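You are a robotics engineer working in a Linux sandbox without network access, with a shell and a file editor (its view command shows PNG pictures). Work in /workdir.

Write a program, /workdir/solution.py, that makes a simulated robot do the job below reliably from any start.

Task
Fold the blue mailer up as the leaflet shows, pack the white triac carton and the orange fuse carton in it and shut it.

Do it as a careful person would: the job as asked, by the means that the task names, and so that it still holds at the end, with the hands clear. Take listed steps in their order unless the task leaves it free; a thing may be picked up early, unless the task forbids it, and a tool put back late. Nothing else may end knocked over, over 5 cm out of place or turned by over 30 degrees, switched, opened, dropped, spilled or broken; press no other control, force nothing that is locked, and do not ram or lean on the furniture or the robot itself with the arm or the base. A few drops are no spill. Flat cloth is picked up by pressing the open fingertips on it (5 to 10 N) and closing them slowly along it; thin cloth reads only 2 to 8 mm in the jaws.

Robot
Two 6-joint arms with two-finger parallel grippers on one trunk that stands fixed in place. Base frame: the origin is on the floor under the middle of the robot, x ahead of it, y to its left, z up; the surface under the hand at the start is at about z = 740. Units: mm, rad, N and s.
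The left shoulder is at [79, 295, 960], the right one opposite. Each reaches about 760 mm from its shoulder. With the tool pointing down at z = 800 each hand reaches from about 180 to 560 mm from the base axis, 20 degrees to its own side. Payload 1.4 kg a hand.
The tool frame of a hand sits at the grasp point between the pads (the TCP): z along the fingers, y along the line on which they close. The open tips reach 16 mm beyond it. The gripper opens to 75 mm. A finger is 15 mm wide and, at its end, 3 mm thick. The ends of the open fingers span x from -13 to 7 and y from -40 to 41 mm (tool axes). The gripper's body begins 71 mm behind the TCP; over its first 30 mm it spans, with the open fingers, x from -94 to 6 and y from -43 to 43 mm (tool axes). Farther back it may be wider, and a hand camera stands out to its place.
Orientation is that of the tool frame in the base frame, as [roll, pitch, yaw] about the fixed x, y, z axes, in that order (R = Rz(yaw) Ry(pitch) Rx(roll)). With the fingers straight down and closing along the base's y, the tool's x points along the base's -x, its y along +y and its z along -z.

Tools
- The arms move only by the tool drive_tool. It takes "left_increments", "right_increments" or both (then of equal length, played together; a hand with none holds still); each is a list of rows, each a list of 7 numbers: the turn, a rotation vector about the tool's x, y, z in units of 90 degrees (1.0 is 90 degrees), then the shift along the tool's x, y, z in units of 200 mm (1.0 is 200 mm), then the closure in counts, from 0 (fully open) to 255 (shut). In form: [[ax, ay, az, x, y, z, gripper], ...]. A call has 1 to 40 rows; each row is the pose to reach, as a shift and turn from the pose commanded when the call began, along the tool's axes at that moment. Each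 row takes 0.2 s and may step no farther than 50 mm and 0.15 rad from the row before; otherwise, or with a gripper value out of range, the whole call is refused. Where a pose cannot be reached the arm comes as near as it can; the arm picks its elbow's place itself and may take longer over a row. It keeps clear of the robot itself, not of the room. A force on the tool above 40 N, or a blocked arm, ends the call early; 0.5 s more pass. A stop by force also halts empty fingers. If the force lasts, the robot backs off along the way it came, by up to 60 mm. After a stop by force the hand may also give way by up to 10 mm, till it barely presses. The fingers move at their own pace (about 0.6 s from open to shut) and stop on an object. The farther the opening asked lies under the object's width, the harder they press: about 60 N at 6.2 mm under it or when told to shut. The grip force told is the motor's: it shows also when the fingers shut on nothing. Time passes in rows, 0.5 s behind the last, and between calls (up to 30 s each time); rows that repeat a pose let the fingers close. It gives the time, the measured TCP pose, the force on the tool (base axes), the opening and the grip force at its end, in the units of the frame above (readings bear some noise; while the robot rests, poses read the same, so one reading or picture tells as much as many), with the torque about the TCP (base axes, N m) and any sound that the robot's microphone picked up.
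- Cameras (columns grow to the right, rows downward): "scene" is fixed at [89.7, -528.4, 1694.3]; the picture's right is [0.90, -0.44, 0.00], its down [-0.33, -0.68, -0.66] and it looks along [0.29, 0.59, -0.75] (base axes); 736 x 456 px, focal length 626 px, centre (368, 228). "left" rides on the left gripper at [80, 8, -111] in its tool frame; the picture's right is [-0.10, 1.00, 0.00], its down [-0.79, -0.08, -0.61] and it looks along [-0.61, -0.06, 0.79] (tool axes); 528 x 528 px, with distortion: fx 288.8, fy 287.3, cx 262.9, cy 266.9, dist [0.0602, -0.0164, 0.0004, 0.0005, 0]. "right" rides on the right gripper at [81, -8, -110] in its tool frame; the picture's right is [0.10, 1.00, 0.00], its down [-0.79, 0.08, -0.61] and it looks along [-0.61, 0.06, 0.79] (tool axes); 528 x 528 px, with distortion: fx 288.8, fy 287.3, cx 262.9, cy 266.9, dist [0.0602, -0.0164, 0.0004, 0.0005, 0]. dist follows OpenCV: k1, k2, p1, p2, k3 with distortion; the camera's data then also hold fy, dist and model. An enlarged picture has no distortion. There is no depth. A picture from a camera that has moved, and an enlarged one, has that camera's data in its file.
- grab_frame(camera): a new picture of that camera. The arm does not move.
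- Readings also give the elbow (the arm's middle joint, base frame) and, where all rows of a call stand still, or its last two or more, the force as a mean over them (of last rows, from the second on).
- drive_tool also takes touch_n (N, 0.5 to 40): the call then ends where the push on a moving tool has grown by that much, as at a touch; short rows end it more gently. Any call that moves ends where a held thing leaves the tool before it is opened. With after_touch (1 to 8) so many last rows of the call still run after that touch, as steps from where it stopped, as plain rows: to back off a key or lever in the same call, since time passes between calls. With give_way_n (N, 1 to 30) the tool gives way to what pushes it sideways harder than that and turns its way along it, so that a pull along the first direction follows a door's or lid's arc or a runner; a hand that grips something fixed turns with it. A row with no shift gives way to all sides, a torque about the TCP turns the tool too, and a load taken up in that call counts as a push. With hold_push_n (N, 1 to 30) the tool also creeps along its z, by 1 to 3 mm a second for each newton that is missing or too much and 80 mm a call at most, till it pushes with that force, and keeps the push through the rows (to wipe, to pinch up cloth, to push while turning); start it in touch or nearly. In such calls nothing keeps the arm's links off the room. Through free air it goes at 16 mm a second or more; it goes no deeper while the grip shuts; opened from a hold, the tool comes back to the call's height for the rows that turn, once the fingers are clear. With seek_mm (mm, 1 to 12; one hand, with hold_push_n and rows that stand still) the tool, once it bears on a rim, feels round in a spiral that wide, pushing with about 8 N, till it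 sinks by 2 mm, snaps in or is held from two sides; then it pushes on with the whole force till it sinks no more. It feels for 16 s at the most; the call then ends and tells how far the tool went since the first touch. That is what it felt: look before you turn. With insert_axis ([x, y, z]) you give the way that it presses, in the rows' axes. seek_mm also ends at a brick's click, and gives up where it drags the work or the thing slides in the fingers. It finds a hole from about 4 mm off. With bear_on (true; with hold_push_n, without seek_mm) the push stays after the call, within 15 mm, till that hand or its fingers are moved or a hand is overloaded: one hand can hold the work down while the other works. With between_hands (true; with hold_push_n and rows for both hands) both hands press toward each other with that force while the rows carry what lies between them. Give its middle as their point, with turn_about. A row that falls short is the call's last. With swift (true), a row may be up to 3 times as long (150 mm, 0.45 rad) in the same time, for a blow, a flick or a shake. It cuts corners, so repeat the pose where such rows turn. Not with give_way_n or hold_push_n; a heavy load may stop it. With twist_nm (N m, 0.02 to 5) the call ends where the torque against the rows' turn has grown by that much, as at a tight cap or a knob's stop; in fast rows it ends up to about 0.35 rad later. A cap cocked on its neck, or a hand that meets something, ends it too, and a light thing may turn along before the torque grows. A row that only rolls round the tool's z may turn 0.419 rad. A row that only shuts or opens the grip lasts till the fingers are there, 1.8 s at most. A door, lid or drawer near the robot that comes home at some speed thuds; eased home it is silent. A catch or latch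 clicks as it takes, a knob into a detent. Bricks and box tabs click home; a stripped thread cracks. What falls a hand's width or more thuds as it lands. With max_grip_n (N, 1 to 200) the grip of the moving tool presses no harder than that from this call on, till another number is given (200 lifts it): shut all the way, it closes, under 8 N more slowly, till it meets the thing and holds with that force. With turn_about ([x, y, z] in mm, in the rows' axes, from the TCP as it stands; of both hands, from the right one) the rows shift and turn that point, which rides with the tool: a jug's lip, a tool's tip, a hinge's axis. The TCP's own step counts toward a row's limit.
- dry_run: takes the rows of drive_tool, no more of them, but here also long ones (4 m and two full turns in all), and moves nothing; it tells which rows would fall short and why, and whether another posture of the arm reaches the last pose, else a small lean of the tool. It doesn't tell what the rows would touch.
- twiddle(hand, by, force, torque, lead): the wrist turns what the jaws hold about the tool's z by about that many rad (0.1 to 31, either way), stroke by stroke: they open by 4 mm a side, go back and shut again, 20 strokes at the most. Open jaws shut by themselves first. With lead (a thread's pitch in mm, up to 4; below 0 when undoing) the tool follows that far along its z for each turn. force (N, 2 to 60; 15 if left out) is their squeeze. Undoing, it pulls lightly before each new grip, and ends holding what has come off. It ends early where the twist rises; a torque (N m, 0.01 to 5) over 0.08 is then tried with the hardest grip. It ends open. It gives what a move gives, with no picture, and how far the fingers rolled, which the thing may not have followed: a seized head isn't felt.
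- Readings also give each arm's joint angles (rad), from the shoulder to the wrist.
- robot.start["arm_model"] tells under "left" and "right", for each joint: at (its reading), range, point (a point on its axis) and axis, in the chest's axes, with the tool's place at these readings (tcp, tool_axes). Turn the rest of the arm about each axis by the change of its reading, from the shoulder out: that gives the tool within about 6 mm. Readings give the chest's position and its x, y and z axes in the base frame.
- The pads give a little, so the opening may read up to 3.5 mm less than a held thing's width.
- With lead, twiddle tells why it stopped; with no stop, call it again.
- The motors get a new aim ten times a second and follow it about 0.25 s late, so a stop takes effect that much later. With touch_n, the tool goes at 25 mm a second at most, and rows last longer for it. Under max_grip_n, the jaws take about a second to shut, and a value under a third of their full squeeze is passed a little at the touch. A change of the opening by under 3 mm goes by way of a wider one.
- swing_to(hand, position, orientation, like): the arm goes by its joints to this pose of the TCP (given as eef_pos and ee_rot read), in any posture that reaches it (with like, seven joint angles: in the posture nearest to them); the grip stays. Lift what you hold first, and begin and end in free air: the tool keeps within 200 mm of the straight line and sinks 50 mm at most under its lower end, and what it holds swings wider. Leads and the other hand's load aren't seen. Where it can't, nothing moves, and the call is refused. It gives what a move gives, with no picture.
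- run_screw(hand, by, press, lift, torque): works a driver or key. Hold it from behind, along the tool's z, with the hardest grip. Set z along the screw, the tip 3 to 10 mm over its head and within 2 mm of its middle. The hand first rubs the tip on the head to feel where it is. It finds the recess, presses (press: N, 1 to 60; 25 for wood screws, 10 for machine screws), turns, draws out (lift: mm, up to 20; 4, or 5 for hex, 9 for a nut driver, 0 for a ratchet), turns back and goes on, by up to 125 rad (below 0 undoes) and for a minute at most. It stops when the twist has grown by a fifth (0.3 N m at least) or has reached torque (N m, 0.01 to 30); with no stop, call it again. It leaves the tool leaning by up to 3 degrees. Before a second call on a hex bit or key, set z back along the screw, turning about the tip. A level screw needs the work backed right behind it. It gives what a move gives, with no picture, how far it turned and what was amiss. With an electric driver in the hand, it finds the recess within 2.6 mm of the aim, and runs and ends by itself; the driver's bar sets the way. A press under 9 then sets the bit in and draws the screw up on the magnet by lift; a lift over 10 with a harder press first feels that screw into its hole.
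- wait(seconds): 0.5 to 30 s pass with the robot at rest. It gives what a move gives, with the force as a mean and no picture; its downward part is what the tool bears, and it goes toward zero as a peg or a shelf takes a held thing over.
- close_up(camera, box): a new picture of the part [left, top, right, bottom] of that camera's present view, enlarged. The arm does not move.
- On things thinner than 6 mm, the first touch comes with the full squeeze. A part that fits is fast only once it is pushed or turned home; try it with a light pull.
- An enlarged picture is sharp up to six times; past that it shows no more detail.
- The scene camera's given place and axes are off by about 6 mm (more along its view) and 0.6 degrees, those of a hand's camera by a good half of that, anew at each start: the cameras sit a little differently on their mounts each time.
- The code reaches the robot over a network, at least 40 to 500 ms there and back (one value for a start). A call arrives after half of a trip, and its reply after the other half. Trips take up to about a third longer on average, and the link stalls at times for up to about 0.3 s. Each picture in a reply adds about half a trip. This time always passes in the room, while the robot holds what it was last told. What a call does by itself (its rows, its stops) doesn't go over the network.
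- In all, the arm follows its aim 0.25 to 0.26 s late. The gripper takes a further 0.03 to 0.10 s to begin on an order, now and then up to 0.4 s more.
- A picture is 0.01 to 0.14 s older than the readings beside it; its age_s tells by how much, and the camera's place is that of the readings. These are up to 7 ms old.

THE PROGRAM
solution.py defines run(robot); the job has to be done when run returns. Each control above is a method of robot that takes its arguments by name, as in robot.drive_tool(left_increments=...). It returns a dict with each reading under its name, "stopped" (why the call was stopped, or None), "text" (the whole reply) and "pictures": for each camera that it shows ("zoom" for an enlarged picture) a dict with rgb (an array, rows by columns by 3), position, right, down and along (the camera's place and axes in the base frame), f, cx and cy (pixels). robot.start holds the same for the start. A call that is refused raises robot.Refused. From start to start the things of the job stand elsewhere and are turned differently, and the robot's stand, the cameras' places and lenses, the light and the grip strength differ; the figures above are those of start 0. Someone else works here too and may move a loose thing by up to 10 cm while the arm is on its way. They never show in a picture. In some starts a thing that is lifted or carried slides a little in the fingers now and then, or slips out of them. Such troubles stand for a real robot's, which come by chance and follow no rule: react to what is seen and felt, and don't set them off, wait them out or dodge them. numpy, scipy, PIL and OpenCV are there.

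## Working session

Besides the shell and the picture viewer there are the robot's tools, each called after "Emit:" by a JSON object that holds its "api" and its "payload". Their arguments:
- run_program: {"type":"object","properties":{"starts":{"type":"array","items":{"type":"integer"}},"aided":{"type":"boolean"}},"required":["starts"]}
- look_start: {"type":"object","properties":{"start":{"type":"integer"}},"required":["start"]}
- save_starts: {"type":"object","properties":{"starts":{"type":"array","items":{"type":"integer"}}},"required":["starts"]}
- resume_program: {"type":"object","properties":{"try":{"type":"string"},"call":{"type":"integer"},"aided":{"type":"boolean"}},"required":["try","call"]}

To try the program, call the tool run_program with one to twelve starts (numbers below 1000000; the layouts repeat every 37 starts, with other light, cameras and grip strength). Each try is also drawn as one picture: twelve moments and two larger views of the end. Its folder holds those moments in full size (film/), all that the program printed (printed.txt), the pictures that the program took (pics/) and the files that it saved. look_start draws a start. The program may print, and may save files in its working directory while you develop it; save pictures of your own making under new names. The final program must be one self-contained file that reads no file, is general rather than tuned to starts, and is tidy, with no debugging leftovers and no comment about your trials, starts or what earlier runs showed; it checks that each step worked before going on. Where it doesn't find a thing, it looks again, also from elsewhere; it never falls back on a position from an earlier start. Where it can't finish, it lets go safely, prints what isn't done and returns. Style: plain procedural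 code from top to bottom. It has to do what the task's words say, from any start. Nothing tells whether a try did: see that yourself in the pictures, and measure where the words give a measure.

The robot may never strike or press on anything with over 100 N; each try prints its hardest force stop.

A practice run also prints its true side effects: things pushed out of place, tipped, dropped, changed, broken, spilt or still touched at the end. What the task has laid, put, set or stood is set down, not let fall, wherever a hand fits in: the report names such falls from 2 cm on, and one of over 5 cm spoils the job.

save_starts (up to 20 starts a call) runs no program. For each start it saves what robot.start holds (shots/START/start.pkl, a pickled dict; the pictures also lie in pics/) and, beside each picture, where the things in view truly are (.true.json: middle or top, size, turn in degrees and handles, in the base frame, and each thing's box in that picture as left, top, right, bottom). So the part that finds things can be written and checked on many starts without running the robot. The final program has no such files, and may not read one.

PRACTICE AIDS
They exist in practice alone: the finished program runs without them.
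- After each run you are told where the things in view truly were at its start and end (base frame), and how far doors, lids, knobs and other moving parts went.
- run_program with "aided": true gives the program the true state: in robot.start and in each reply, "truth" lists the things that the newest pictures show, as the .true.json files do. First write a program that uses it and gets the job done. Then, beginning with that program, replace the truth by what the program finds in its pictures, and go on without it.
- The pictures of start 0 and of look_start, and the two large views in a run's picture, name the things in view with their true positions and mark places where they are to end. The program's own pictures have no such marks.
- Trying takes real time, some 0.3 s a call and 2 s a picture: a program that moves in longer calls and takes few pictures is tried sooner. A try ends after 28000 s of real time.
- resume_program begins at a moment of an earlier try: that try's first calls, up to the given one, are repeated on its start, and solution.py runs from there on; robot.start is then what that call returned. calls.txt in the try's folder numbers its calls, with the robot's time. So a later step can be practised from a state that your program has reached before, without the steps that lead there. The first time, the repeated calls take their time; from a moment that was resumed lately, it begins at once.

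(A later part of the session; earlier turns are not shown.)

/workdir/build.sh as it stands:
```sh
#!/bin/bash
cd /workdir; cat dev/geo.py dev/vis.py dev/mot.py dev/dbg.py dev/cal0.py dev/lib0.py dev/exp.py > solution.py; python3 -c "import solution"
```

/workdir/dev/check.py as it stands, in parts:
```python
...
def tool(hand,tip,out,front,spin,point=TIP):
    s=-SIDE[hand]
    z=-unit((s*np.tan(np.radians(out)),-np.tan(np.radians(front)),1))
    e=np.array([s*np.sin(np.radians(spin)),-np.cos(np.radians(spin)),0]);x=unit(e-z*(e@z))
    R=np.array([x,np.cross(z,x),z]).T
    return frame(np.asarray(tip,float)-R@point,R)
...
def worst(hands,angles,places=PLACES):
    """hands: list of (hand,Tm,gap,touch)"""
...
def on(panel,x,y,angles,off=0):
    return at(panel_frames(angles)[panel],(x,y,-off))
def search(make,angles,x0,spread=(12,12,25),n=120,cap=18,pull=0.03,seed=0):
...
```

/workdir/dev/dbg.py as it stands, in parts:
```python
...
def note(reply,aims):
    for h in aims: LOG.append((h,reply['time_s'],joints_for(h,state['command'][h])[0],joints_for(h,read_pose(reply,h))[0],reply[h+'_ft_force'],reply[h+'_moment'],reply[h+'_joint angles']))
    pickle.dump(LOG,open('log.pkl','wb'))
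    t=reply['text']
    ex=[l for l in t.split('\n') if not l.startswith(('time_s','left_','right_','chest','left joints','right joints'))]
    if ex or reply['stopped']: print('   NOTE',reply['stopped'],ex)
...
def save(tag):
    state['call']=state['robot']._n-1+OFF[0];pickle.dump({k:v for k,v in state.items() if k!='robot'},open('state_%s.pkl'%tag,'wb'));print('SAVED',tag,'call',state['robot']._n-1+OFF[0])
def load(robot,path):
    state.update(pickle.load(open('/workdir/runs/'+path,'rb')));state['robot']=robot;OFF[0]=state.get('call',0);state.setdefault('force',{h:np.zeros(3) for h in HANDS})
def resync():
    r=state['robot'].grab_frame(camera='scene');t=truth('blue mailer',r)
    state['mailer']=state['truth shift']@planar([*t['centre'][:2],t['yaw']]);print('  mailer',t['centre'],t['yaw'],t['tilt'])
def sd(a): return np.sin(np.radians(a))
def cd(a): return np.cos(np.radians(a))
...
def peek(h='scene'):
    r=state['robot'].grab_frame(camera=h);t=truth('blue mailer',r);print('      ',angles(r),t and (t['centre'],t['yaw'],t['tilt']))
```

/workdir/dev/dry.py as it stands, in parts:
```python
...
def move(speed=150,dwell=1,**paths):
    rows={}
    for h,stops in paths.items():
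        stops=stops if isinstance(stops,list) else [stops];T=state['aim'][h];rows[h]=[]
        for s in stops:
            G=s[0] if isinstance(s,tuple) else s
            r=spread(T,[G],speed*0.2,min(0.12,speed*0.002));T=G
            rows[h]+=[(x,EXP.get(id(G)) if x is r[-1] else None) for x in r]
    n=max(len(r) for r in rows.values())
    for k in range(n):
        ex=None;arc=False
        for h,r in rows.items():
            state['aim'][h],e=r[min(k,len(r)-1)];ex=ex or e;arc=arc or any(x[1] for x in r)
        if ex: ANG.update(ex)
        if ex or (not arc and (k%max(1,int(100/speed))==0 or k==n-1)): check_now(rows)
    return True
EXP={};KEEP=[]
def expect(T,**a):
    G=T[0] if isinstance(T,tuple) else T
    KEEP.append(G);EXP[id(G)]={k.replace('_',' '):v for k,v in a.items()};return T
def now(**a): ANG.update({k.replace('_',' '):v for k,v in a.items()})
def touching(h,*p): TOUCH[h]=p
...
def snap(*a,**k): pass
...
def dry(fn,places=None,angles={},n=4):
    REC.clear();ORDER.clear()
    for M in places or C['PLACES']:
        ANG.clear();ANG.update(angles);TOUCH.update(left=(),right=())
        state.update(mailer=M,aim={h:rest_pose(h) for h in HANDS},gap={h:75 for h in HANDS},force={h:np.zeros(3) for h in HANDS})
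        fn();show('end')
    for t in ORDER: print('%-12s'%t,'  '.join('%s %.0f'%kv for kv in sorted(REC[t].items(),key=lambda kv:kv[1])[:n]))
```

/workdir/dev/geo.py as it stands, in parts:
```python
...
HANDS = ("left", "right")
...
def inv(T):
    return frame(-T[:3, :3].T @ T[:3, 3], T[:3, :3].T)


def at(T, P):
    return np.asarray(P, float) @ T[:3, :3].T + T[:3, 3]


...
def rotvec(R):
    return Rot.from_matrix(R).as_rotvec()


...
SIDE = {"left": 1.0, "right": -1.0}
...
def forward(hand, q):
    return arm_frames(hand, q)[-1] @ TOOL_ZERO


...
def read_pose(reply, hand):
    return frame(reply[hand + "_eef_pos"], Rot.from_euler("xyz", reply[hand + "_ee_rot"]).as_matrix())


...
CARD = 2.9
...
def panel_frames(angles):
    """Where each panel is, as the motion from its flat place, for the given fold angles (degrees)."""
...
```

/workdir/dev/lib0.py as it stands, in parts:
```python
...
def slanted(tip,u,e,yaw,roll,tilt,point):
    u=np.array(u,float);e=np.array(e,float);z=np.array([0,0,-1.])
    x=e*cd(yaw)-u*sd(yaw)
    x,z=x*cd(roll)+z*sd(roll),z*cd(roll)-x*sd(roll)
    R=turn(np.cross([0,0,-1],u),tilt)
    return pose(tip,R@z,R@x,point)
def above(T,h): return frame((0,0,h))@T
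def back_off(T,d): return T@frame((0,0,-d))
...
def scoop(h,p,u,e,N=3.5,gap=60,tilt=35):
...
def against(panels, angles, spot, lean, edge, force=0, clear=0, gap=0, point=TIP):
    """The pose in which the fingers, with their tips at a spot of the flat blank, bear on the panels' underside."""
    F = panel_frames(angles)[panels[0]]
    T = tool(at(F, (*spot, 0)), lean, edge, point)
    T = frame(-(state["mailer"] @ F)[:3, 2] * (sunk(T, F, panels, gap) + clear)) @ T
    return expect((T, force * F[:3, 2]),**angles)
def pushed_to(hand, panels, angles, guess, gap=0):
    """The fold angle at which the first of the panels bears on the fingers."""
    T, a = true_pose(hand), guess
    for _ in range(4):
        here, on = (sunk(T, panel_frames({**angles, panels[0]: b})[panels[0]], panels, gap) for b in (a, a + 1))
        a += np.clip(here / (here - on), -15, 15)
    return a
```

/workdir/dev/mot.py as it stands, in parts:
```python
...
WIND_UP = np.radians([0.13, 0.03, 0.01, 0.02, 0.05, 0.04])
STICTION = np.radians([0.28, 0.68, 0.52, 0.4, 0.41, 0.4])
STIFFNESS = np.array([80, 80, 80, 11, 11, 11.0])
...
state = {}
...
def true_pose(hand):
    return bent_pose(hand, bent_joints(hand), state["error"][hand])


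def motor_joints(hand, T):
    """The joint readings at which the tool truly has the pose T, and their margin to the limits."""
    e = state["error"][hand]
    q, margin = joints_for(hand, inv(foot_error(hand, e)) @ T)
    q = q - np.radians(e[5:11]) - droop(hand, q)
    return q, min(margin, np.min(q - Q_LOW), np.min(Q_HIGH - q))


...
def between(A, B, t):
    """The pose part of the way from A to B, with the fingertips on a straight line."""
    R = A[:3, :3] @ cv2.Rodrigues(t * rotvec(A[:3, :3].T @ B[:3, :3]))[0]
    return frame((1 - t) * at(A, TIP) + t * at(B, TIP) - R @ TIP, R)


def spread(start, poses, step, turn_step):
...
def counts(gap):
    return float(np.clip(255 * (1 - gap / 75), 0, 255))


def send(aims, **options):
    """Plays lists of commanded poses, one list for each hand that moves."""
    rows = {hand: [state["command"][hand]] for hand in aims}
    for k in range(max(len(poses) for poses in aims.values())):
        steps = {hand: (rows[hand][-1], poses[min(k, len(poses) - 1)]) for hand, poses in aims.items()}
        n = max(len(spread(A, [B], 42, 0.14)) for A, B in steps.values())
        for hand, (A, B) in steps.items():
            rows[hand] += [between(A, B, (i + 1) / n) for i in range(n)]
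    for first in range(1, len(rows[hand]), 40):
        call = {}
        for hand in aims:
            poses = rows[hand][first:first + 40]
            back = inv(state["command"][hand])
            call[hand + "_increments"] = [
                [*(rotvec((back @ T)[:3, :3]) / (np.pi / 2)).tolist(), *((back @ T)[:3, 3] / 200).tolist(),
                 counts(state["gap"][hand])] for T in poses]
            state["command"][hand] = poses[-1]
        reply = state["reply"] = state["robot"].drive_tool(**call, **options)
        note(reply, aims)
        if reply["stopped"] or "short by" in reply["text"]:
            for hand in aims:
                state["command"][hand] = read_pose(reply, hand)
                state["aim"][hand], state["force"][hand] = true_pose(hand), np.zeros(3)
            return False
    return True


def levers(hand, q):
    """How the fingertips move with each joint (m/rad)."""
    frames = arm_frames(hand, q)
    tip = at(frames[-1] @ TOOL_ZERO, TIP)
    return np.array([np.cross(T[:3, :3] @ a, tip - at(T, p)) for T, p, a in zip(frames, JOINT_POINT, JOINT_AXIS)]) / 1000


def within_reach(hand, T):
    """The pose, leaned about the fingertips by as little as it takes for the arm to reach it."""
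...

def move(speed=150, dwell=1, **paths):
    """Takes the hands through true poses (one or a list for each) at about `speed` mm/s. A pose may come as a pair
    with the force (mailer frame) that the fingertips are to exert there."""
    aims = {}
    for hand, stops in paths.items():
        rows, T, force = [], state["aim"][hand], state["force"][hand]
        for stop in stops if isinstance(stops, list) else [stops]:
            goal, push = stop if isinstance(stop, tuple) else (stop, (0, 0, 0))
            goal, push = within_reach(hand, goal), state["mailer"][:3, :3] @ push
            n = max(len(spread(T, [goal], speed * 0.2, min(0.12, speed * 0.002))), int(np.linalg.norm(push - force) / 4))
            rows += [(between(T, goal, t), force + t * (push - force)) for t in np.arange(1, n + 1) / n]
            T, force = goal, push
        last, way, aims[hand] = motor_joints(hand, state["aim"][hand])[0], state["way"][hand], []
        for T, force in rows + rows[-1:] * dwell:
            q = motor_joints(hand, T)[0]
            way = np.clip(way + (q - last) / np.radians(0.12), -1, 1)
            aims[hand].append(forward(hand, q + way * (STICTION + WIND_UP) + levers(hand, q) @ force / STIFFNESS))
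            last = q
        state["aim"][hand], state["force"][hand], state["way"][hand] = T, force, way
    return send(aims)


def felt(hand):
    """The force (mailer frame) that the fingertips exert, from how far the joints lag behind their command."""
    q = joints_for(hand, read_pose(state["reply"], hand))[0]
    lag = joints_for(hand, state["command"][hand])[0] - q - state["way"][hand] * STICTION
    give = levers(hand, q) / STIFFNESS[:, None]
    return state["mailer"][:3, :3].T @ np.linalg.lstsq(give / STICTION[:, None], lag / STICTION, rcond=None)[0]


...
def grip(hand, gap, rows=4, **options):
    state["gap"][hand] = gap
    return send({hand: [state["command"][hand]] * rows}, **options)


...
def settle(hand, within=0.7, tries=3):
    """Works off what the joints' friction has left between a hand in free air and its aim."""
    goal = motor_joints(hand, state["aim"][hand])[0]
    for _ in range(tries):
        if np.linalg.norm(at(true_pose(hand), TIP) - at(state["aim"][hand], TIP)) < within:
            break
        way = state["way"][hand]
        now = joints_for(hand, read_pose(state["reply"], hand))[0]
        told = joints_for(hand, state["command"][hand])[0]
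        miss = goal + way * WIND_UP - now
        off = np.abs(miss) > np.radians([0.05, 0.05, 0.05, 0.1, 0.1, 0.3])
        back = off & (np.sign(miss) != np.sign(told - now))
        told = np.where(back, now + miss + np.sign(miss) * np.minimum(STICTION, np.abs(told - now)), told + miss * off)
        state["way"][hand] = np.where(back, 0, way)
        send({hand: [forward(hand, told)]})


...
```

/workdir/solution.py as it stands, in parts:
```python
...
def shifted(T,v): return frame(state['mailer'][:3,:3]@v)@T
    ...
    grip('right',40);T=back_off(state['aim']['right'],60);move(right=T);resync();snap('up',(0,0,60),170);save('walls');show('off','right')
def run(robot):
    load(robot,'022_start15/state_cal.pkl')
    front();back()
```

```bash
cd /workdir; cat > /tmp/e.py <<'E'
exec(open('/workdir/dev/check.py').read())
import sys
for hand,other,s in (('right','left',1),('left','right',-1)):
  H=tool(other,(-s*55,24,4),22,21,84)
  for end,t in (('front',-1),('back',1)):
    name=hand+' '+end+' ear'
    for x0 in ((40,10,-80),(45,15,80),(40,10,0)):
      row=[];x=x0
      for e in (-25,25,70,110,150):
        ang={'front':89,'back':89,name:e}
        if end=='back': ang[hand+' front ear']=80
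        def make(x):
            return [(hand,tool(hand,on(name,s*128,t*(56.5+15),ang,4),*x),0,(name,)),(other,H,0,())]
        x=search(make,ang,x,n=60,pull=0.04,spread=(10,10,18))
        w=[k for k in worst(make(x),ang) if k[0][0]!=other[0]][0]
        row.append('%s %s %.0f'%(x,w[0][2:],w[1]))
      print(name,' | '.join(row));sys.stdout.flush()
E
export OMP_NUM_THREADS=1 OPENBLAS_NUM_THREADS=1; time python3 /tmp/e.py
```

```text
right front ear [ 24.  17. -59.] finger-Rfrontear 12 | [ 29.  23. -62.] finger-Rfrontear 18 | [ 29.  23. -62.] finger-Rfrontear 18 | [ 36.  17. -61.] finger-Rfrontear 18 | [ 54.  20. -31.] finger-front 7
right front ear [ 43.  13. 111.] finger-Rfrontear 12 | [ 43.  13. 111.] finger-Rfrontear 17 | [ 50.  13. 113.] finger-Rfrontear 19 | [ 61.   0. 130.] finger-front 12 | [ 61.   0. 130.] finger-front 0
right front ear [51.  7. 18.] finger-Rfrontear 13 | [58. 13. 11.] finger-Rfrontear 16 | [58. 13. 11.] rails-table 19 | [55. 33. 13.] rails-Rwing 20 | [62. 22. 11.] finger-front 8
right back ear [ 45.  32. -51.] finger-Rbackear 14 | [ 38.  53. -53.] finger-Rbackear 16 | [ 46.  48. -47.] finger-Rbackear 15 | [ 60.  27. -17.] finger-Rfrontear 13 | [ 61.  46. -30.] finger-Rfrontear 8
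right back ear [ 53.  42. 100.] finger-Rbackear 16 | [ 51.  43. 106.] finger-Rbackear 13 | [ 59.  19. 119.] finger-Rfrontear 15 | [ 59.  13. 108.] cam-table 7 | [ 59.  12. 137.] finger-Rfrontear 2
right back ear [49.  7.  2.] finger-Rbackear 14 | [55. -1.  4.] finger-Rbackear 15 | [55. -1.  4.] rails-Rwing 18 | [ 58.  25. -17.] finger-Rfrontear 13 | [ 61.  46. -28.] finger-Rfrontear 8
left front ear [ 33.  23. -66.] finger-Lfrontear 13 | [ 33.  23. -66.] finger-Lfrontear 19 | [ 33.  23. -66.] finger-Lfrontear 20 | [ 37.  22. -63.] finger-Lfrontear 17 | [ 51.  14. -36.] finger-front 8
left front ear [36.  7. 78.] finger-Lfrontear 9 | [37. 21. 88.] finger-Lfrontear 16 | [50. 26. 90.] finger-Lfrontear 14 | [48. 25. 86.] finger-Lfrontear 6 | [54. 28. 93.] finger-front 0
left front ear [51.  7. 18.] finger-Lfrontear 13 | [58. 13. 11.] finger-Lfrontear 16 | [58. 13. 11.] rails-table 19 | [55. 33. 13.] rails-Lwing 20 | [62. 22. 11.] finger-front 8
left back ear [ 45.  32. -51.] finger-Lbackear 14 | [ 38.  53. -53.] finger-Lbackear 16 | [ 46.  48. -47.] finger-Lbackear 15 | [ 60.  27. -17.] finger-Lfrontear 13 | [ 61.  46. -30.] finger-Lfrontear 8
left back ear [45. -8. 52.] finger-Lbackear 13 | [ 55. -11.  51.] finger-Lbackear 18 | [60. -7. 29.] rails-table 16 | [64.  3. -2.] rails-table 10 | [64. 16.  0.] finger-back 0
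left back ear [49.  7.  2.] finger-Lbackear 14 | [55. -1.  4.] finger-Lbackear 15 | [55. -1.  4.] rails-Lwing 18 | [ 58.  25. -17.] finger-Lfrontear 13 | [ 61.  46. -28.] finger-Lfrontear 8
real	0m33.238s
user	0m32.619s
sys	0m0.122s
```

```bash
cd /workdir; cat > /tmp/e.py <<'E'
exec(open('/workdir/dev/check.py').read())
import sys
for hand,other,s in (('right','left',1),):
  H=tool(other,(-s*55,24,4),22,21,84)
  for Z in (18,28):
   for end,t in (('back',1),('front',-1)):
    name=hand+' '+end+' ear'
    for x0 in ((35,20,-60),(50,5,0)):
      row=[];x=x0
      for e in (-25,25,70,110,142):
        ang={'front':89,'back':89,name:e}
        if end=='front': ang[hand+' back ear']=80
        def make(x):
            return [(hand,tool(hand,on(name,s*130,t*(56.5+Z),ang,4),*x),0,(name,)),(other,H,0,())]
        x=search(make,ang,x,n=80,pull=0.04,spread=(10,10,18))
        w=[k for k in worst(make(x),ang) if k[0][0]!=other[0]][0]
        row.append('%s %s %.0f'%(x,w[0][2:],w[1]))
      print(Z,name,' | '.join(row));sys.stdout.flush()
E
export OMP_NUM_THREADS=1 OPENBLAS_NUM_THREADS=1; time python3 /tmp/e.py
```

```text
18 right back ear [ 42.  32. -56.] finger-Rbackear 15 | [ 36.  52. -54.] finger-Rbackear 16 | [ 46.  46. -51.] finger-Rbackear 17 | [ 47.  35. -44.] rails-Rfrontear 18 | [ 37.  32. -73.] ms 11
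18 right back ear [52. 13.  1.] finger-Rbackear 16 | [57. 13. -0.] finger-Rbackear 16 | [57. 13. -0.] rails-table 23 | [ 58.  33. -22.] rails-Rwing 19 | [ 58.  47. -34.] rails-Rwing 13
18 right front ear [ 34.  24. -58.] finger-Rfrontear 14 | [ 34.  24. -58.] finger-Rfrontear 19 | [ 34.  24. -58.] finger-Rfrontear 21 | [ 37.  23. -63.] finger-Rbackear 15 | [ 48.  19. -49.] finger-front 9
18 right front ear [56.  3.  3.] finger-Rfrontear 14 | [56.  3.  3.] finger-Rfrontear 17 | [56.  3.  3.] rails-Rwing 19 | [54. 44. -9.] finger-Rbackear 13 | [ 63.  37. -19.] finger-Rbackear 9
28 right back ear [ 38.  20. -62.] finger-Rbackear 15 | [ 38.  20. -62.] finger-Rbackear 15 | [ 38.  20. -62.] finger-Rbackear 21 | [ 44.  25. -64.] rails-Rwing 18 | [ 62.  51. -42.] ms 11
28 right back ear [50.  5.  0.] finger-Rbackear 16 | [50.  5.  0.] finger-Rbackear 18 | [57.  7. -3.] rails-Rwing 20 | [ 65.  31. -17.] rails-Rwing 18 | [ 66.  54. -32.] ms 12
28 right front ear [ 35.  20. -60.] finger-Rfrontear 18 | [ 35.  20. -60.] finger-Rfrontear 22 | [ 35.  20. -60.] finger-Rfrontear 21 | [ 38.  21. -64.] finger-Rbackear 15 | [ 55.  24. -47.] ms 10
28 right front ear [52.  4.  1.] finger-Rfrontear 17 | [52.  4.  1.] finger-Rfrontear 19 | [57.  6.  0.] finger-Rbackear 21 | [54. 35. 40.] finger-Rbackear 16 | [68. 31. 38.] finger-front 10
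real	0m26.448s
user	0m26.309s
sys	0m0.065s
```

```bash
cd /workdir; python3 - <<'E'
s=open('dev/mot.py').read()
a=s.index('def send(');b=s.index('def levers(')
s=s[:a]+'''def send(aims, **options):
    """Plays lists of commanded poses and openings, one list for each hand that moves."""
    rows = {hand: [(state["command"][hand], None)] for hand in aims}
    for k in range(max(len(stops) for stops in aims.values())):
        steps = {hand: (rows[hand][-1][0], *stops[min(k, len(stops) - 1)]) for hand, stops in aims.items()}
        n = max(len(spread(A, [B], 42, 0.14)) for A, B, _ in steps.values())
        for hand, (A, B, gap) in steps.items():
            rows[hand] += [(between(A, B, (i + 1) / n), gap) for i in range(n)]
    for first in range(1, len(rows[hand]), 40):
        call = {}
        for hand in aims:
            part = rows[hand][first:first + 40]
            back = inv(state["command"][hand])
            call[hand + "_increments"] = [
                [*(rotvec((back @ T)[:3, :3]) / (np.pi / 2)).tolist(), *((back @ T)[:3, 3] / 200).tolist(), counts(gap)]
                for T, gap in part]
            state["command"][hand], state["gap"][hand] = part[-1]
        reply = state["reply"] = state["robot"].drive_tool(**call, **options)
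        note(reply, aims)
        if reply["stopped"] or "short by" in reply["text"]:
            for hand in aims:
                state["command"][hand] = read_pose(reply, hand)
                state["aim"][hand], state["force"][hand] = true_pose(hand), np.zeros(3)
            return False
    return True


'''+s[b:]
a=s.index('def move(');b=s.index('def felt(')
s=s[:a]+'''def move(speed=150, dwell=1, **paths):
    """Takes the hands through true poses (one or a list for each) at about `speed` mm/s. A pose may come in a tuple
    with the force (mailer frame) that the fingertips are to exert there, and after it the opening."""
    aims = {}
    for hand, stops in paths.items():
        rows, T, force, gap = [], state["aim"][hand], state["force"][hand], state["gap"][hand]
        for stop in stops if isinstance(stops, list) else [stops]:
            goal, push, opening = (*stop, gap)[:3] if isinstance(stop, tuple) else (stop, (0, 0, 0), gap)
            goal, push = within_reach(hand, goal), state["mailer"][:3, :3] @ push
            n = max(len(spread(T, [goal], speed * 0.2, min(0.12, speed * 0.002))), int(np.linalg.norm(push - force) / 4),
                    int(abs(opening - gap) / (speed * 0.2)))
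            steps = max(1, int(abs(opening - gap) / 4))
            rows += [(between(T, goal, t), force + t * (push - force), gap + round(t * steps) / steps * (opening - gap))
                     for t in np.arange(1, n + 1) / n]
            T, force, gap = goal, push, opening
        last, way, aims[hand] = motor_joints(hand, state["aim"][hand])[0], state["way"][hand], []
        for T, force, gap in rows + rows[-1:] * dwell:
            q = motor_joints(hand, T)[0]
            way = np.clip(way + (q - last) / np.radians(0.12), -1, 1)
            aims[hand].append((forward(hand, q + way * (STICTION + WIND_UP) + levers(hand, q) @ force / STIFFNESS), gap))
            last = q
        state["aim"][hand], state["force"][hand], state["way"][hand] = T, force, way
    return send(aims)


'''+s[b:]
s=s.replace('''    state["gap"][hand] = gap
    return send({hand: [state["command"][hand]] * rows}, **options)''','''    return send({hand: [(state["command"][hand], gap)] * rows}, **options)''')
s=s.replace('send({hand: [forward(hand, told)]})','send({hand: [(forward(hand, told), state["gap"][hand])]})')
open('dev/mot.py','w').write(s)
s=open('dev/dry.py').read()
s=s.replace("stops=stops if isinstance(stops,list) else [stops];T=state['aim'][h];rows[h]=[]","stops=stops if isinstance(stops,list) else [stops];T=state['aim'][h];rows[h]=[];g=state['gap'][h]")
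s=s.replace("            rows[h]+=[(x,EXP.get(id(G)) if x is r[-1] else None) for x in r]","            g1=s[2] if isinstance(s,tuple) and len(s)>2 else g\n            rows[h]+=[(x,EXP.get(id(G)) if x is r[-1] else None,round(g+(g1-g)*(i+1)/len(r))) for i,x in enumerate(r)];g=g1")
s=s.replace("state['aim'][h],e=r[min(k,len(r)-1)]","state['aim'][h],e,state['gap'][h]=r[min(k,len(r)-1)]")
s="import os;os.environ['OMP_NUM_THREADS']=os.environ['OPENBLAS_NUM_THREADS']='1'\n"+s
open('dev/dry.py','w').write(s)
s=open('dev/check.py').read()
open('dev/check.py','w').write("import os;os.environ['OMP_NUM_THREADS']=os.environ['OPENBLAS_NUM_THREADS']='1'\n"+s)
s=open('dev/exp.py').read()
s=s[:s.index('def run(')]
open('dev/walls0.py','w').write(s)
E
sed -i 's#dev/lib0.py dev/exp.py#dev/lib0.py dev/walls0.py dev/exp.py#' build.sh
cat > dev/exp.py <<'E'
def OTHER(h): return 'left' if h=='right' else 'right'
def hold_floor(h,X=58,force=25):
    s=-SIDE[h];state['gap'][h]=0
    T=tool((s*X,27,CARD+1),(s*22,-21),s*84)
    move(**{h:[shifted(T,(s*60,-35,100)),shifted(T,(0,-22,70)),back_off(T,12)]})
    move(speed=40,**{h:[(T,(0,0,-2)),(T,(0,0,-force))]});show('hold',h)
def let_go(h):
    s=-SIDE[h];T=state['aim'][h]
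    move(**{h:[above(T,2),shifted(T,(0,-22,70)),shifted(T,(s*70,-35,100))]})
def ears(h,W={'front':88,'back':88}):
    s=-SIDE[h];state['gap'][h]=0
    for end,t in (('back',1),('front',-1)):
        name=h+' '+end+' ear';touching(h,name)
        def E(e,clear=0,force=0,r=130):
            lean=(s*np.interp(e,[100,142],[38,46]),-np.interp(e,[100,142],[22,28] if t>0 else [21,19]))
            return against([name],{**W,name:e},(s*r,t*(56.5+26)),lean,-s*np.interp(e,[100,142],[62,65] if t>0 else [62,52]),force,clear)
        T=E(-12,10)[0]
        move(**{h:[shifted(T,(s*50,0,25)),T]});show('pre',h)
        move(speed=80,**{h:[E(e,0,f) for e,f in ((0,1),(15,2.5),(30,3),(50,2),(70,1.5),(90,1.5),(110,1.5),(125,1.5),(140,1.5))]});show('e140',h)
        if 'robot' in state:
            a=140
            got=pushed_to(h,[name],W,140);print('got',got);peek()
            a+=np.clip(144-got,-10,15)
            move(speed=60,dwell=12,**{h:E(a,0,1.5)});peek();print('got',pushed_to(h,[name],W,140))
        move(speed=120,**{h:[E(e) for e in (125,110,95,80)]+[E(80,12)]})
        touching(h);T=state['aim'][h];move(**{h:shifted(T,(s*35,0,45))});show('off',h)
    move(**{h:tool((s*170,-20,110),(s*30,-20),0)});resync();peek()
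def side(h):
    s=-SIDE[h];u=np.array([-s,0,0.]);e=(0,-1,0);inner=h+' inner';touching(h,inner,h+' outer',h+' top')
    P=scoop(h,(s*220.2,0),u,e);peek()
    sign=np.sign(P[1])
    def S(o,t,i,tilt,force,gap,d=17):
        ang={h+' outer':o,h+' top':t,inner:i};F=panel_frames(ang)[inner];phi=max(o+t+i,90-tilt)
        tip=at(F,(s*220.2,0,0))+d*np.array([-s*cd(phi),0,-sd(phi)])
        return expect((slanted(tip,u,e,0,30,tilt,np.array([1.5,sign*gap/2,16])),force*F[:3,2],gap),**ang)
    move(speed=70,**{h:[S(o,t,t,tilt,f,g) for o,t,tilt,f,g in ((12,5,35,1.5,60),(22,9,35,2.5,60),(32,9,35,2.5,50),(45,5,32,1.2,40),(60,4,22,1,30),(75,4,12,1,30),(88,4,8,1.5,30))]});show('o90',h);snap('o90',(s*60,0,50),130)
    move(speed=50,**{h:[S(90,t,i,8,f,26) for t,i,f in ((12,10,3),(24,18,5.5))]});show('t24',h);peek()
    move(speed=50,**{h:[S(90,t,i,8,f,22) for t,i,f in ((36,18,5),(50,10,3),(64,8,2.5),(80,8,2.5))]});show('t80',h);snap('t80',(s*60,0,50),130)
    def L(x,z,gap,tilt,force):
        return (slanted((s*x,0,z),u,e,0,30,tilt,np.array([1.5,-sign*gap/2,16])),np.array([s*force[0],0,force[1]]),gap)
    move(speed=50,**{h:[L(42,64,0,5,(0,-2.5))]});show('shut',h);peek()
    move(speed=60,**{h:[L(42,64,66,-6,(0,-2.5))]});show('open',h);snap('open',(s*60,0,50),130)
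    for x,z,gap,tilt,f in ((43,52,62,-3,(1,-5)),(46,40,54,0,(0,-5)),(58,25,40,0,(0,-2)),(70,16,28,0,(0,-1)),(80,14,16,0,(0,0))):
        now(**{h+' outer':90,h+' top':90,inner:np.degrees(np.arctan2(62-z,86-x))})
        move(speed=40,**{h:L(x,z,gap,tilt,f)});show('sq%d'%x,h);peek()
    now(**{inner:90})
    move(speed=40,dwell=4,**{h:L(90,14,0,0,(0,0))});show('sq',h);snap('squeezed',(s*60,0,50),130)
    grip(h,30);T=state['aim'][h];move(**{h:[back_off(T,75),shifted(back_off(T,75),(s*80,0,30))]});show('off',h);resync();snap('done',(s*60,0,50),130)
def run(robot):
    load(robot,'030_start15/state_walls.pkl')
    W={'front':85,'back':83}
    hold_floor('left');ears('right',W);let_go('left');hold_floor('right');ears('left',W);save('ears');snap('ears',(0,0,50),160)
E
./build.sh; cat > /tmp/d.py <<'E'
exec(open('/workdir/dev/dry.py').read())
_show=show
def show(tag,*a,**k): _show(sys._getframe(1).f_code.co_name[:4]+' '+tag+' '+(a[0][0] if a else ''))
def f():
    state['aim']={h:tool((-SIDE[h]*190,-20,130),(-SIDE[h]*30,-20),0) for h in HANDS}
    hold_floor('left');ears('right');let_go('left');hold_floor('right');ears('left');let_go('right');hold_floor('right',72);side('left');let_go('right');hold_floor('left',58);side('right')
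dry(f,angles={'front':88,'back':88})
E
time python3 /tmp/d.py
```

```text
hold hold l  r:finger-Rbackear 0  l:rails-Ltop 0  l:rails-Linner 0  r:finger-Rfrontear 1
ears pre r   r:finger-Rbackear 13  l:rails-Lwing 17  l:rails-front 17  l:rails-lid 17
ears e140 r  r:rails-Rwing 3  r:finger-Rbackear 10  r:finger-front 10  arms 11
ears off r   r:rails-Rwing 10  r:finger-Rbackear 13  l:rails-Lwing 17  arms 17
hold hold r  r:finger-Rfrontear 0  r:finger-Rbackear 0  r:rails-Rfrontear 0  arms 13
ears pre l   r:rails-Rfrontear 6  r:finger-Rbackear 8  r:finger-Rfrontear 10  l:finger-Lbackear 13
ears e140 l  l:rails-Lwing 3  r:rails-Rfrontear 6  r:finger-Rbackear 8  l:finger-Lbackear 10
ears off l   r:rails-Rfrontear 6  r:finger-Rbackear 8  l:rails-Lwing 10  r:finger-Rfrontear 10
scoo edge l  r:finger-Rfrontear 0  r:finger-Rbackear 0  r:rails-Rfrontear 0  r:rails-Rwing 17
scoo up l    r:finger-Rfrontear 0  r:finger-Rbackear 0  r:rails-Rfrontear 0  r:rails-Rwing 17
scoo tilt l  r:finger-Rfrontear 0  r:finger-Rbackear 0  r:rails-Rfrontear 0  r:rails-Rwing 17
scoo on l    r:finger-Rfrontear 0  r:finger-Rbackear 0  r:rails-Rfrontear 0  r:rails-Rwing 17
side o90 l   r:finger-Rfrontear 0  r:finger-Rbackear 0  r:rails-Rfrontear 0  l:finger-Linner 8
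side t24 l   arms -9  r:finger-Rfrontear 0  r:finger-Rbackear 0  r:rails-Rfrontear 0
side t80 l   arms -27  r:finger-Rfrontear 0  r:finger-Rbackear 0  r:rails-Rfrontear 0
side shut l  arms -25  r:finger-Rfrontear 0  r:finger-Rbackear 0  r:rails-Rfrontear 0
side open l  arms -20  r:finger-Rfrontear 0  r:finger-Rbackear 0  r:rails-Rfrontear 0
side sq43 l  arms -12  r:finger-Rfrontear 0  r:finger-Rbackear 0  r:rails-Rfrontear 0
side sq46 l  arms -13  l:finger-Lfrontear 0  r:finger-Rfrontear 0  r:finger-Rbackear 0
side sq58 l  arms -12  l:finger-Lfrontear 0  l:finger-Lbackear 0  r:finger-Rfrontear 0
side sq70 l  arms -9  l:finger-Lfrontear 0  l:finger-Lbackear 0  r:finger-Rfrontear 0
side sq80 l  arms -3  l:finger-Lfrontear 0  l:finger-Lbackear 0  r:finger-Rfrontear 0
side sq l    arms -1  l:finger-Lfrontear 0  r:finger-Rfrontear 0  r:finger-Rbackear 0
side off l   arms -1  r:finger-Rfrontear 0  r:finger-Rbackear 0  r:rails-Rfrontear 0
scoo edge r  l:rails-Ltop 0  l:rails-Linner 0  l:rails-Louter 4  l:rails-Lfrontear 6
scoo up r    l:rails-Ltop 0  l:rails-Linner 0  l:rails-Louter 4  l:rails-Lfrontear 6
scoo tilt r  l:rails-Ltop 0  l:rails-Linner 0  l:rails-Louter 4  l:rails-Lfrontear 6
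scoo on r    l:rails-Ltop 0  l:rails-Linner 0  l:rails-Louter 4  l:rails-Lfrontear 6
side o90 r   l:rails-Ltop 0  l:rails-Linner 0  l:rails-Louter 4  arms 6
side t24 r   arms -23  l:rails-Ltop 0  l:rails-Linner 0  l:rails-Louter 4
side t80 r   arms -41  l:rails-Ltop 0  l:rails-Linner 0  l:rails-Louter 4
side shut r  arms -38  l:rails-Ltop 0  l:rails-Linner 0  l:rails-Louter 4
side open r  arms -33  l:rails-Ltop 0  l:rails-Linner 0  l:rails-Louter 4
side sq43 r  arms -25  l:rails-Ltop 0  l:rails-Linner 0  l:rails-Louter 4
side sq46 r  arms -26  l:rails-Ltop 0  l:rails-Linner 0  r:finger-Rfrontear 0
side sq58 r  arms -26  l:rails-Ltop 0  l:rails-Linner 0  r:finger-Rfrontear 0
side sq70 r  arms -23  l:rails-Ltop 0  l:rails-Linner 0  r:finger-Rfrontear 0
side sq80 r  arms -17  l:rails-Ltop 0  l:rails-Linner 0  r:finger-Rfrontear 0
side sq r    arms -15  l:rails-Ltop 0  l:rails-Linner 0  r:finger-Rfrontear 0
side off r   arms -15  l:rails-Ltop 0  l:rails-Linner 0  l:rails-Louter 4
dry end      
real	0m3.459s
user	0m3.351s
sys	0m0.096s
```

```bash
cd /workdir; cat > /tmp/e.py <<'E'
exec(open('/workdir/dev/check.py').read())
import sys
def fmt(w): return '  '.join('%s %.0f'%kv for kv in w)
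for hand,other,s in (('right','left',1),('left','right',-1)):
 for ear in (0,85):
  for X in (50,62,75):
    ang={'front':89,'back':89,hand+' outer':90,hand+' top':90,hand+' front ear':90,hand+' back ear':90,other+' front ear':ear,other+' back ear':ear}
    def make(x):
        return [(hand,tool(hand,(s*42,0,66),x[4],x[5],0,np.array([1.5,s*33,16])),66,(hand+' inner',hand+' top',hand+' outer')),(other,tool(other,(-s*X,x[3],4),*x[:3]),0,())]
    x=search(make,ang,(30,20,84,24,0,30),n=150,pull=0.01,spread=(8,6,10,5,2,5))
    print(hand,ear,X,x,fmt(worst(make(x),ang)[:4]),make(x)[0][1][:3,3]);sys.stdout.flush()
E
python3 /tmp/e.py
```

```text
right 0 50 [44. 14. 87. 13. -1. 35.] l:rails-front 11  arms 12  l:rails-Lfrontear 12  l:rails-Lbackear 16 [75. -8. 81.]
right 0 62 [40. 18. 84. 20.  1. 37.] l:rails-Lwing 15  l:rails-Lfrontear 15  l:rails-front 15  l:rails-lid 17 [75. -8. 79.]
right 0 75 [39. 22. 81. 25. -3. 42.] l:rails-Lwing 15  l:rails-Lfrontear 16  l:rails-front 17  l:finger-table 17 [ 74. -10.  81.]
right 85 50 [43. 24. 90. 27. -4. 33.] l:finger-Lfrontear 0  l:finger-Lbackear 0  l:rails-Lfrontear 1  arms 6 [74. -7. 83.]
right 85 62 [40. 27. 71. -4. -1. 35.] l:finger-Lfrontear 0  l:finger-front 10  l:rails-front 12  l:rails-Lfrontear 12 [75. -8. 81.]
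right 85 75 [36. 15. 90. 20. -3. 35.] l:finger-Lbackear 0  l:finger-Lfrontear 9  l:rails-Lfrontear 12  l:rails-Lwing 13 [74. -8. 82.]
left 0 50 [44.  5. 91.  5.  4. 41.] r:rails-Rfrontear 13  r:rails-Rbackear 13  r:rails-front 13  r:rails-Rwing 14 [-76.  -9.  77.]
left 0 62 [40. 18. 84. 20.  1. 37.] r:rails-Rwing 15  r:rails-Rfrontear 15  r:rails-front 15  r:rails-lid 17 [-75.  -8.  79.]
left 0 75 [39. 22. 81. 25. -3. 42.] r:rails-Rwing 15  r:rails-Rfrontear 16  r:rails-front 17  r:finger-table 17 [-74. -10.  81.]
left 85 50 [43. 24. 90. 27. -4. 33.] r:finger-Rfrontear 0  r:finger-Rbackear 0  r:rails-Rfrontear 1  arms 6 [-74.  -7.  83.]
left 85 62 [40. 27. 71. -4. -1. 35.] r:finger-Rfrontear 0  r:finger-front 10  r:rails-front 12  r:rails-Rfrontear 12 [-75.  -8.  81.]
left 85 75 [36. 15. 90. 20. -3. 35.] r:finger-Rbackear 0  r:finger-Rfrontear 9  r:rails-Rfrontear 12  r:rails-Rwing 13 [-74.  -8.  82.]
```

```bash
cd /workdir; python3 - <<'E'
s=open('dev/exp.py').read()
a=s.index('def hold_floor');b=s.index('def ears(')
s=s[:a]+'''def hold_floor(h,X=62,force=25):
    s=-SIDE[h];state['gap'][h]=0
    T=tool((s*X,22,CARD+1),(s*40,-18),s*84)
    move(**{h:[shifted(T,(s*90,-28,90)),shifted(T,(s*35,-14,45)),back_off(T,12)]})
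    move(speed=40,**{h:[(T,(0,0,-2)),(T,(0,0,-force))]});show('hold',h)
def let_go(h):
    s=-SIDE[h];T=state['aim'][h]
    move(**{h:[above(T,2),shifted(T,(s*35,-14,45)),shifted(T,(s*100,-28,90))]})
'''+s[b:]
s=s.replace("[22,28] if t>0","[22,36] if t>0").replace("[38,46]),","[38,44]),")
a=s.index('    move(speed=50,**{h:[S(90,t,i,8,f,26)');b=s.index('    for x,z,gap,tilt,f in')
s=s[:a]+'''    def L(x,z,gap,tilt,force):
        return (slanted((s*x,0,z),u,e,0,33,tilt,np.array([1.5,-sign*gap/2,16])),np.array([s*force[0],0,force[1]]),gap)
    move(**{h:[L(100,105,24,15,(0,0)),L(125,92,24,25,(0,0)),L(150,72,24,35,(0,0))]});now(**{h+' outer':45,h+' top':0,inner:0});T=back_off(state['aim'][h],45)
    move(**{h:[T,shifted(T,(s*50,0,0)),L(200,72,30,35,(0,0))]});show('around',h);peek()
    def K(o,t,i,tilt,force,gap,d=14):
        ang={h+' outer':o,h+' top':t,inner:i};F=panel_frames(ang)[inner]
        p=at(F,(s*(220.2-d),0,-1.8));f=force*F[:3,2]
        return expect(L(s*p[0],p[2],gap,tilt,(s*f[0],f[2])),**ang)
    move(speed=90,**{h:[K(o,t,t,tilt,f,g) for o,t,tilt,f,g in ((45,2,45,0.5,30),(60,4,40,1,40),(75,4,32,1,55),(88,4,25,1.5,66))]});show('again',h);peek()
    move(speed=50,**{h:[K(90,t,i,15,f,66) for t,i,f in ((12,10,3),(24,18,5.5))]});show('t24',h);peek()
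    move(speed=50,**{h:[K(90,t,i,tilt,f,66) for t,i,tilt,f in ((36,18,10,5),(50,10,5,3),(64,8,0,2.5),(80,8,-4,2.5))]});show('t80',h);snap('t80',(s*60,0,50),130)
'''+s[b:]
s=s.replace("ears('right',W);let_go('left');hold_floor('right');ears('left',W);save('ears');snap('ears',(0,0,50),160)","ears('right',W);snap('ears',(60,0,50),130);save('ears');side('right');save('side')")
s=s.replace("    grip(h,30);T=state['aim'][h];move(**{h:[back_off(T,75),shifted(back_off(T,75),(s*80,0,30))]});show('off',h);resync();snap('done',(s*60,0,50),130)","    save('squeezed');grip(h,30);T=state['aim'][h];move(**{h:[back_off(T,75),shifted(back_off(T,75),(s*80,0,30))]});show('off',h);resync();snap('done',(s*60,0,50),130)")
open('dev/exp.py','w').write(s)
E
./build.sh; sed -i "s/    hold_floor('left');ears.*/    hold_floor('left');ears('right');side('right')/" /tmp/d.py; python3 /tmp/d.py
```

```text
hold hold l  l:rails-Lwing 14  l:rails-Lfrontear 16  l:rails-Lbackear 17  l:rails-lid 17
ears pre r   r:finger-Rbackear 13  l:rails-Lwing 14  l:rails-Lbackear 17  l:rails-lid 17
ears e140 r  r:finger-Rbackear 10  r:finger-front 10  r:rails-Rwing 10  r:finger-Rfrontear 13
ears off r   r:finger-Rbackear 13  r:rails-Rwing 14  l:rails-Lwing 14  r:rails-Rfrontear 17
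scoo edge r  l:rails-Lwing 14  l:rails-Lbackear 17  l:rails-lid 17  l:finger-table 17
scoo up r    l:rails-Lwing 14  l:rails-Lbackear 17  l:rails-lid 17  l:finger-table 17
scoo tilt r  l:rails-Lwing 14  l:rails-Lbackear 17  l:rails-lid 17  l:finger-table 17
scoo on r    l:rails-Lwing 14  l:rails-Lbackear 17  l:rails-lid 17  l:finger-table 17
side o90 r   r:finger-Rinner 8  r:finger-flap 14  l:rails-Lwing 14  l:rails-Lbackear 17
side around r r:finger-Rinner 8  l:rails-Lwing 14  l:rails-Lbackear 17  l:rails-lid 17
side again r r:finger-Rinner 11  l:rails-Lwing 14  l:rails-Lbackear 17  l:rails-lid 17
side t24 r   l:rails-Lwing 14  r:finger-Rinner 16  l:rails-Lbackear 17  l:rails-lid 17
side t80 r   arms 12  l:rails-Lwing 14  l:rails-Lbackear 17  l:rails-lid 17
side sq43 r  arms 7  r:finger-Rfrontear 8  r:finger-Rbackear 12  l:rails-Lwing 14
side sq46 r  r:finger-Rfrontear 0  r:finger-Rbackear 2  arms 7  r:finger-Router 11
side sq58 r  r:finger-Rfrontear 0  r:finger-Rbackear 0  arms 7  r:finger-Router 9
side sq70 r  r:finger-Rfrontear 0  r:finger-Rbackear 0  r:finger-Router 9  arms 11
side sq80 r  r:finger-Rfrontear 0  r:finger-Rbackear 0  r:finger-Router 7  r:finger-Rinner 7
side sq r    r:finger-Rfrontear 0  r:finger-Rbackear 5  r:finger-Router 6  r:finger-Rinner 7
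side off r   r:finger-Rfrontear 4  r:finger-Rbackear 5  l:rails-Lwing 14  r:rails-Rtop 14
dry end      
```

Emit:
{"api": "resume_program", "payload": {"try": "030_start15", "call": 91, "aided": true}}

```text
start 15: the program ran to its end; ended at 250 s after 53 calls; force stops 0; side effects: order box is still touched; picture: runs/031_start15/film.png
truly, at the start (base frame, mm): blue mailer middle [395.0, 89.0, 741.0], turned -86.0 degrees; white triac carton middle [431.0, -225.0, 749.0], turned -122.0 degrees; blue mailer inside top [399.0, 89.0, 743.0], turned -86.0 degrees; orange fuse carton middle [676.0, -140.0, 749.0], turned 146.0 degrees; blue mailer front wall middle [309.0, 82.0, 741.0], turned to -0.0 degrees (shut 90.0, open 0.0); scrap tray middle [385.0, -505.0, 751.0], turned -90.0 degrees; blue mailer left front ear middle [302.0, 197.0, 741.0], turned to -0.0 degrees (shut 90.0, open 0.0); blue mailer right front ear middle [318.0, -32.0, 741.0], turned to -0.0 degrees (shut 90.0, open 0.0); blue mailer left outer wall middle [387.0, 212.0, 741.0], turned to -0.0 degrees (shut 90.0, open 0.0); blue mailer right outer wall middle [404.0, -35.0, 741.0], turned to -0.0 degrees (shut 90.0, open 0.0); blue mailer left wall top middle [384.0, 246.0, 741.0], turned to 0.0 degrees (shut 90.0, open 0.0); blue mailer back wall middle [482.0, 95.0, 741.0], turned to -0.0 degrees (shut 90.0, open 0.0); cartridge fuse middle [419.0, -680.0, 751.0], turned -90.0 degrees; blue mailer right wall top middle [407.0, -69.0, 741.0], turned to 0.0 degrees (shut 90.0, open 0.0); blue mailer left back ear middle [473.0, 209.0, 741.0], turned to 0.0 degrees (shut 90.0, open 0.0); fuse rest middle [440.0, -680.0, 745.0], turned -90.0 degrees
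truly, at the end (base frame, mm): blue mailer middle [398.0, 85.0, 741.0], turned -85.0 degrees; white triac carton middle [431.0, -225.0, 749.0], turned -122.0 degrees; blue mailer inside top [402.0, 85.0, 743.0], turned -85.0 degrees; orange fuse carton middle [676.0, -140.0, 749.0], turned 146.0 degrees; blue mailer left outer wall middle [388.0, 208.0, 742.0], turned to 0.2 degrees (shut 90.0, open 0.0); blue mailer left back ear middle [452.0, 204.0, 770.0], turned to -1.1 degrees (shut 90.0, open 0.0); blue mailer left wall top middle [385.0, 242.0, 742.0], turned to -0.0 degrees (shut 90.0, open 0.0); blue mailer left front ear middle [326.0, 194.0, 770.0], turned to -1.6 degrees (shut 90.0, open 0.0); blue mailer right wall top middle [409.0, -46.0, 793.0], turned to 30.5 degrees (shut 90.0, open 0.0); blue mailer back wall middle [461.0, 90.0, 772.0], turned to 78.2 degrees (shut 90.0, open 0.0); blue mailer right inner wall middle [407.0, -20.0, 810.0], turned to 69.6 degrees (shut 90.0, open 0.0); blue mailer front wall middle [336.0, 80.0, 771.0], turned to 78.6 degrees (shut 90.0, open 0.0); blue mailer right front ear middle [368.0, -11.0, 775.0], turned to 83.5 degrees (shut 90.0, open 0.0); blue mailer left inner wall middle [383.0, 275.0, 742.0], turned to -0.0 degrees (shut 90.0, open 0.0); blue mailer left lid wing middle [469.0, 195.0, 856.0], turned to 0.4 degrees (shut 90.0, open 0.0); blue mailer right outer wall middle [407.0, -27.0, 766.0], turned to 52.1 degrees (shut 90.0, open 0.0)
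truly, parts that move: blue mailer front wall turns from 90 (shut) to 0 (open) degrees: -0 at the start, -0.1 to 143.5 on the way, 78.6 at the end; blue mailer left front ear turns from 90 (shut) to 0 (open) degrees: -0 at the start, -15 to -0 on the way, -1.6 at the end; blue mailer right front ear turns from 90 (shut) to 0 (open) degrees: -0 at the start, -16.7 to 147.3 on the way, 83.5 at the end; blue mailer left outer wall turns from 90 (shut) to 0 (open) degrees: -0 at the start, -1.9 to 3.1 on the way, 0.2 at the end; blue mailer right outer wall turns from 90 (shut) to 0 (open) degrees: -0 at the start, -0 to 94.1 on the way, 52.1 at the end; blue mailer left wall top turns from 90 (shut) to 0 (open) degrees: 0 at the start, 0 to 0 on the way, -0 at the end; blue mailer back wall turns from 90 (shut) to 0 (open) degrees: -0 at the start, -0 to 82.5 on the way, 78.2 at the end; blue mailer right wall top turns from 90 (shut) to 0 (open) degrees: 0 at the start, 0 to 60.5 on the way, 30.5 at the end
67.9] off [ 1.1 -3.5 -2.8] F [-0.1  0.3 -2.3] gap 65.8 Rwall top=60.5 Rinner=30.1 Router=93.7 Rfront ear=105.4 Rback ear=105.8 back=75.6 front=76.1
  snap t80 Rwall top=60.5 Rinner=30.1 Router=93.7 Rfront ear=105.4 Rback ear=105.8 back=75.6 front=76.1 ([397.0, 85.0, 741.0], -86.0, 0)
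sq43 #129  r tip [81.4 -4.  47.5] off [ 7.5 -4.  -6.1] F [ 0.6 -0.3 -3.2] gap 61.9 Rwall top=54.2 Rinner=66.9 Router=92.9 Rfront ear=101.3 Rback ear=101.2 back=75.5 front=76.1
       Rwall top=54.2 Rinner=66.9 Router=92.8 Rfront ear=101.3 Rback ear=101.2 back=75.5 front=76.1 ([397.0, 85.0, 741.0], -86.0, 0)
sq46 #131  r tip [71.7 -9.9 28.3] off [ -1.3  -9.9 -11.7] F [ 1.7 -0.5 -0.8] gap 54.0 Rinner=77.7 Rfront ear=88.7 Router=87.4 Rwall top=51.5 Rback ear=88.7 front=76.0 back=75.2
       Rinner=77.7 Rfront ear=88.7 Router=87.4 Rwall top=51.6 Rback ear=88.7 front=76.0 back=75.2 ([397.0, 85.0, 741.0], -86.0, 0)
sq58 #133  r tip [77.2 -8.8 23.3] off [-0.8 -8.8 -1.7] F [-0.3  2.5 -3.8] gap 40.0 Rinner=103.0 Router=88.9 Rfront ear=89.2 Rwall top=42.3 Rback ear=89.2 front=76.1 back=75.4
       Rinner=103.0 Router=88.9 Rfront ear=89.2 Rwall top=42.3 Rback ear=89.2 front=76.1 back=75.4 ([397.0, 85.0, 741.0], -86.0, 0)
sq70 #135  r tip [81.4 -8.1 23.1] off [-2.6 -8.1  7.1] F [-1.5  5.1 -7.6] gap 30.5 Rinner=111.2 Router=89.4 Rfront ear=89.4 Rwall top=41.4 Rback ear=89.3 front=76.4 back=75.8
       Rinner=111.2 Router=89.4 Rfront ear=89.4 Rwall top=41.4 Rback ear=89.3 front=76.4 back=75.8 ([397.0, 85.0, 741.0], -86.0, 0)
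sq80 #137  r tip [86.1 -7.4 23.3] off [-1.9 -7.4  9.3] F [-1.1  4.6 -6. ] gap 20.4 Rinner=117.9 Router=89.9 Rfront ear=89.5 Rwall top=44.6 Rback ear=89.5 back=76.4 front=77.0
       Rinner=117.8 Router=89.9 Rfront ear=89.5 Rwall top=44.9 Rback ear=89.5 back=76.4 front=77.0 ([398.0, 85.0, 741.0], -86.0, 0)
sq #139  r tip [91.8 -7.2 22.5] off [ 1.8 -7.2  8.5] F [-1.5  4.2 -6.1] gap 8.7 Rinner=124.3 Router=90.5 Rfront ear=90.0 Rwall top=53.8 Rback ear=90.0 back=77.7 front=78.1
  snap squeezed Rinner=124.3 Router=90.5 Rfront ear=90.0 Rwall top=53.9 Rback ear=90.0 back=77.7 front=78.1 ([398.0, 85.0, 741.0], -85.0, 0)
SAVED squeezed call 140
off #142  r tip [170.2 -42.7 106. ] off [ 0.2 -1.8 -0.9] F [ 0.2 -0.3  0.5] gap 29.7 Rwall top=30.5 back=78.2 Rinner=69.6 front=78.6 Rfront ear=83.5 Router=52.1
  mailer [398.0, 85.0, 741.0] -85.0 0
  snap done Rwall top=30.5 back=78.2 Rinner=69.6 front=78.6 Rfront ear=83.5 Router=52.1 ([398.0, 85.0, 741.0], -85.0, 0)
SAVED side call 144
```

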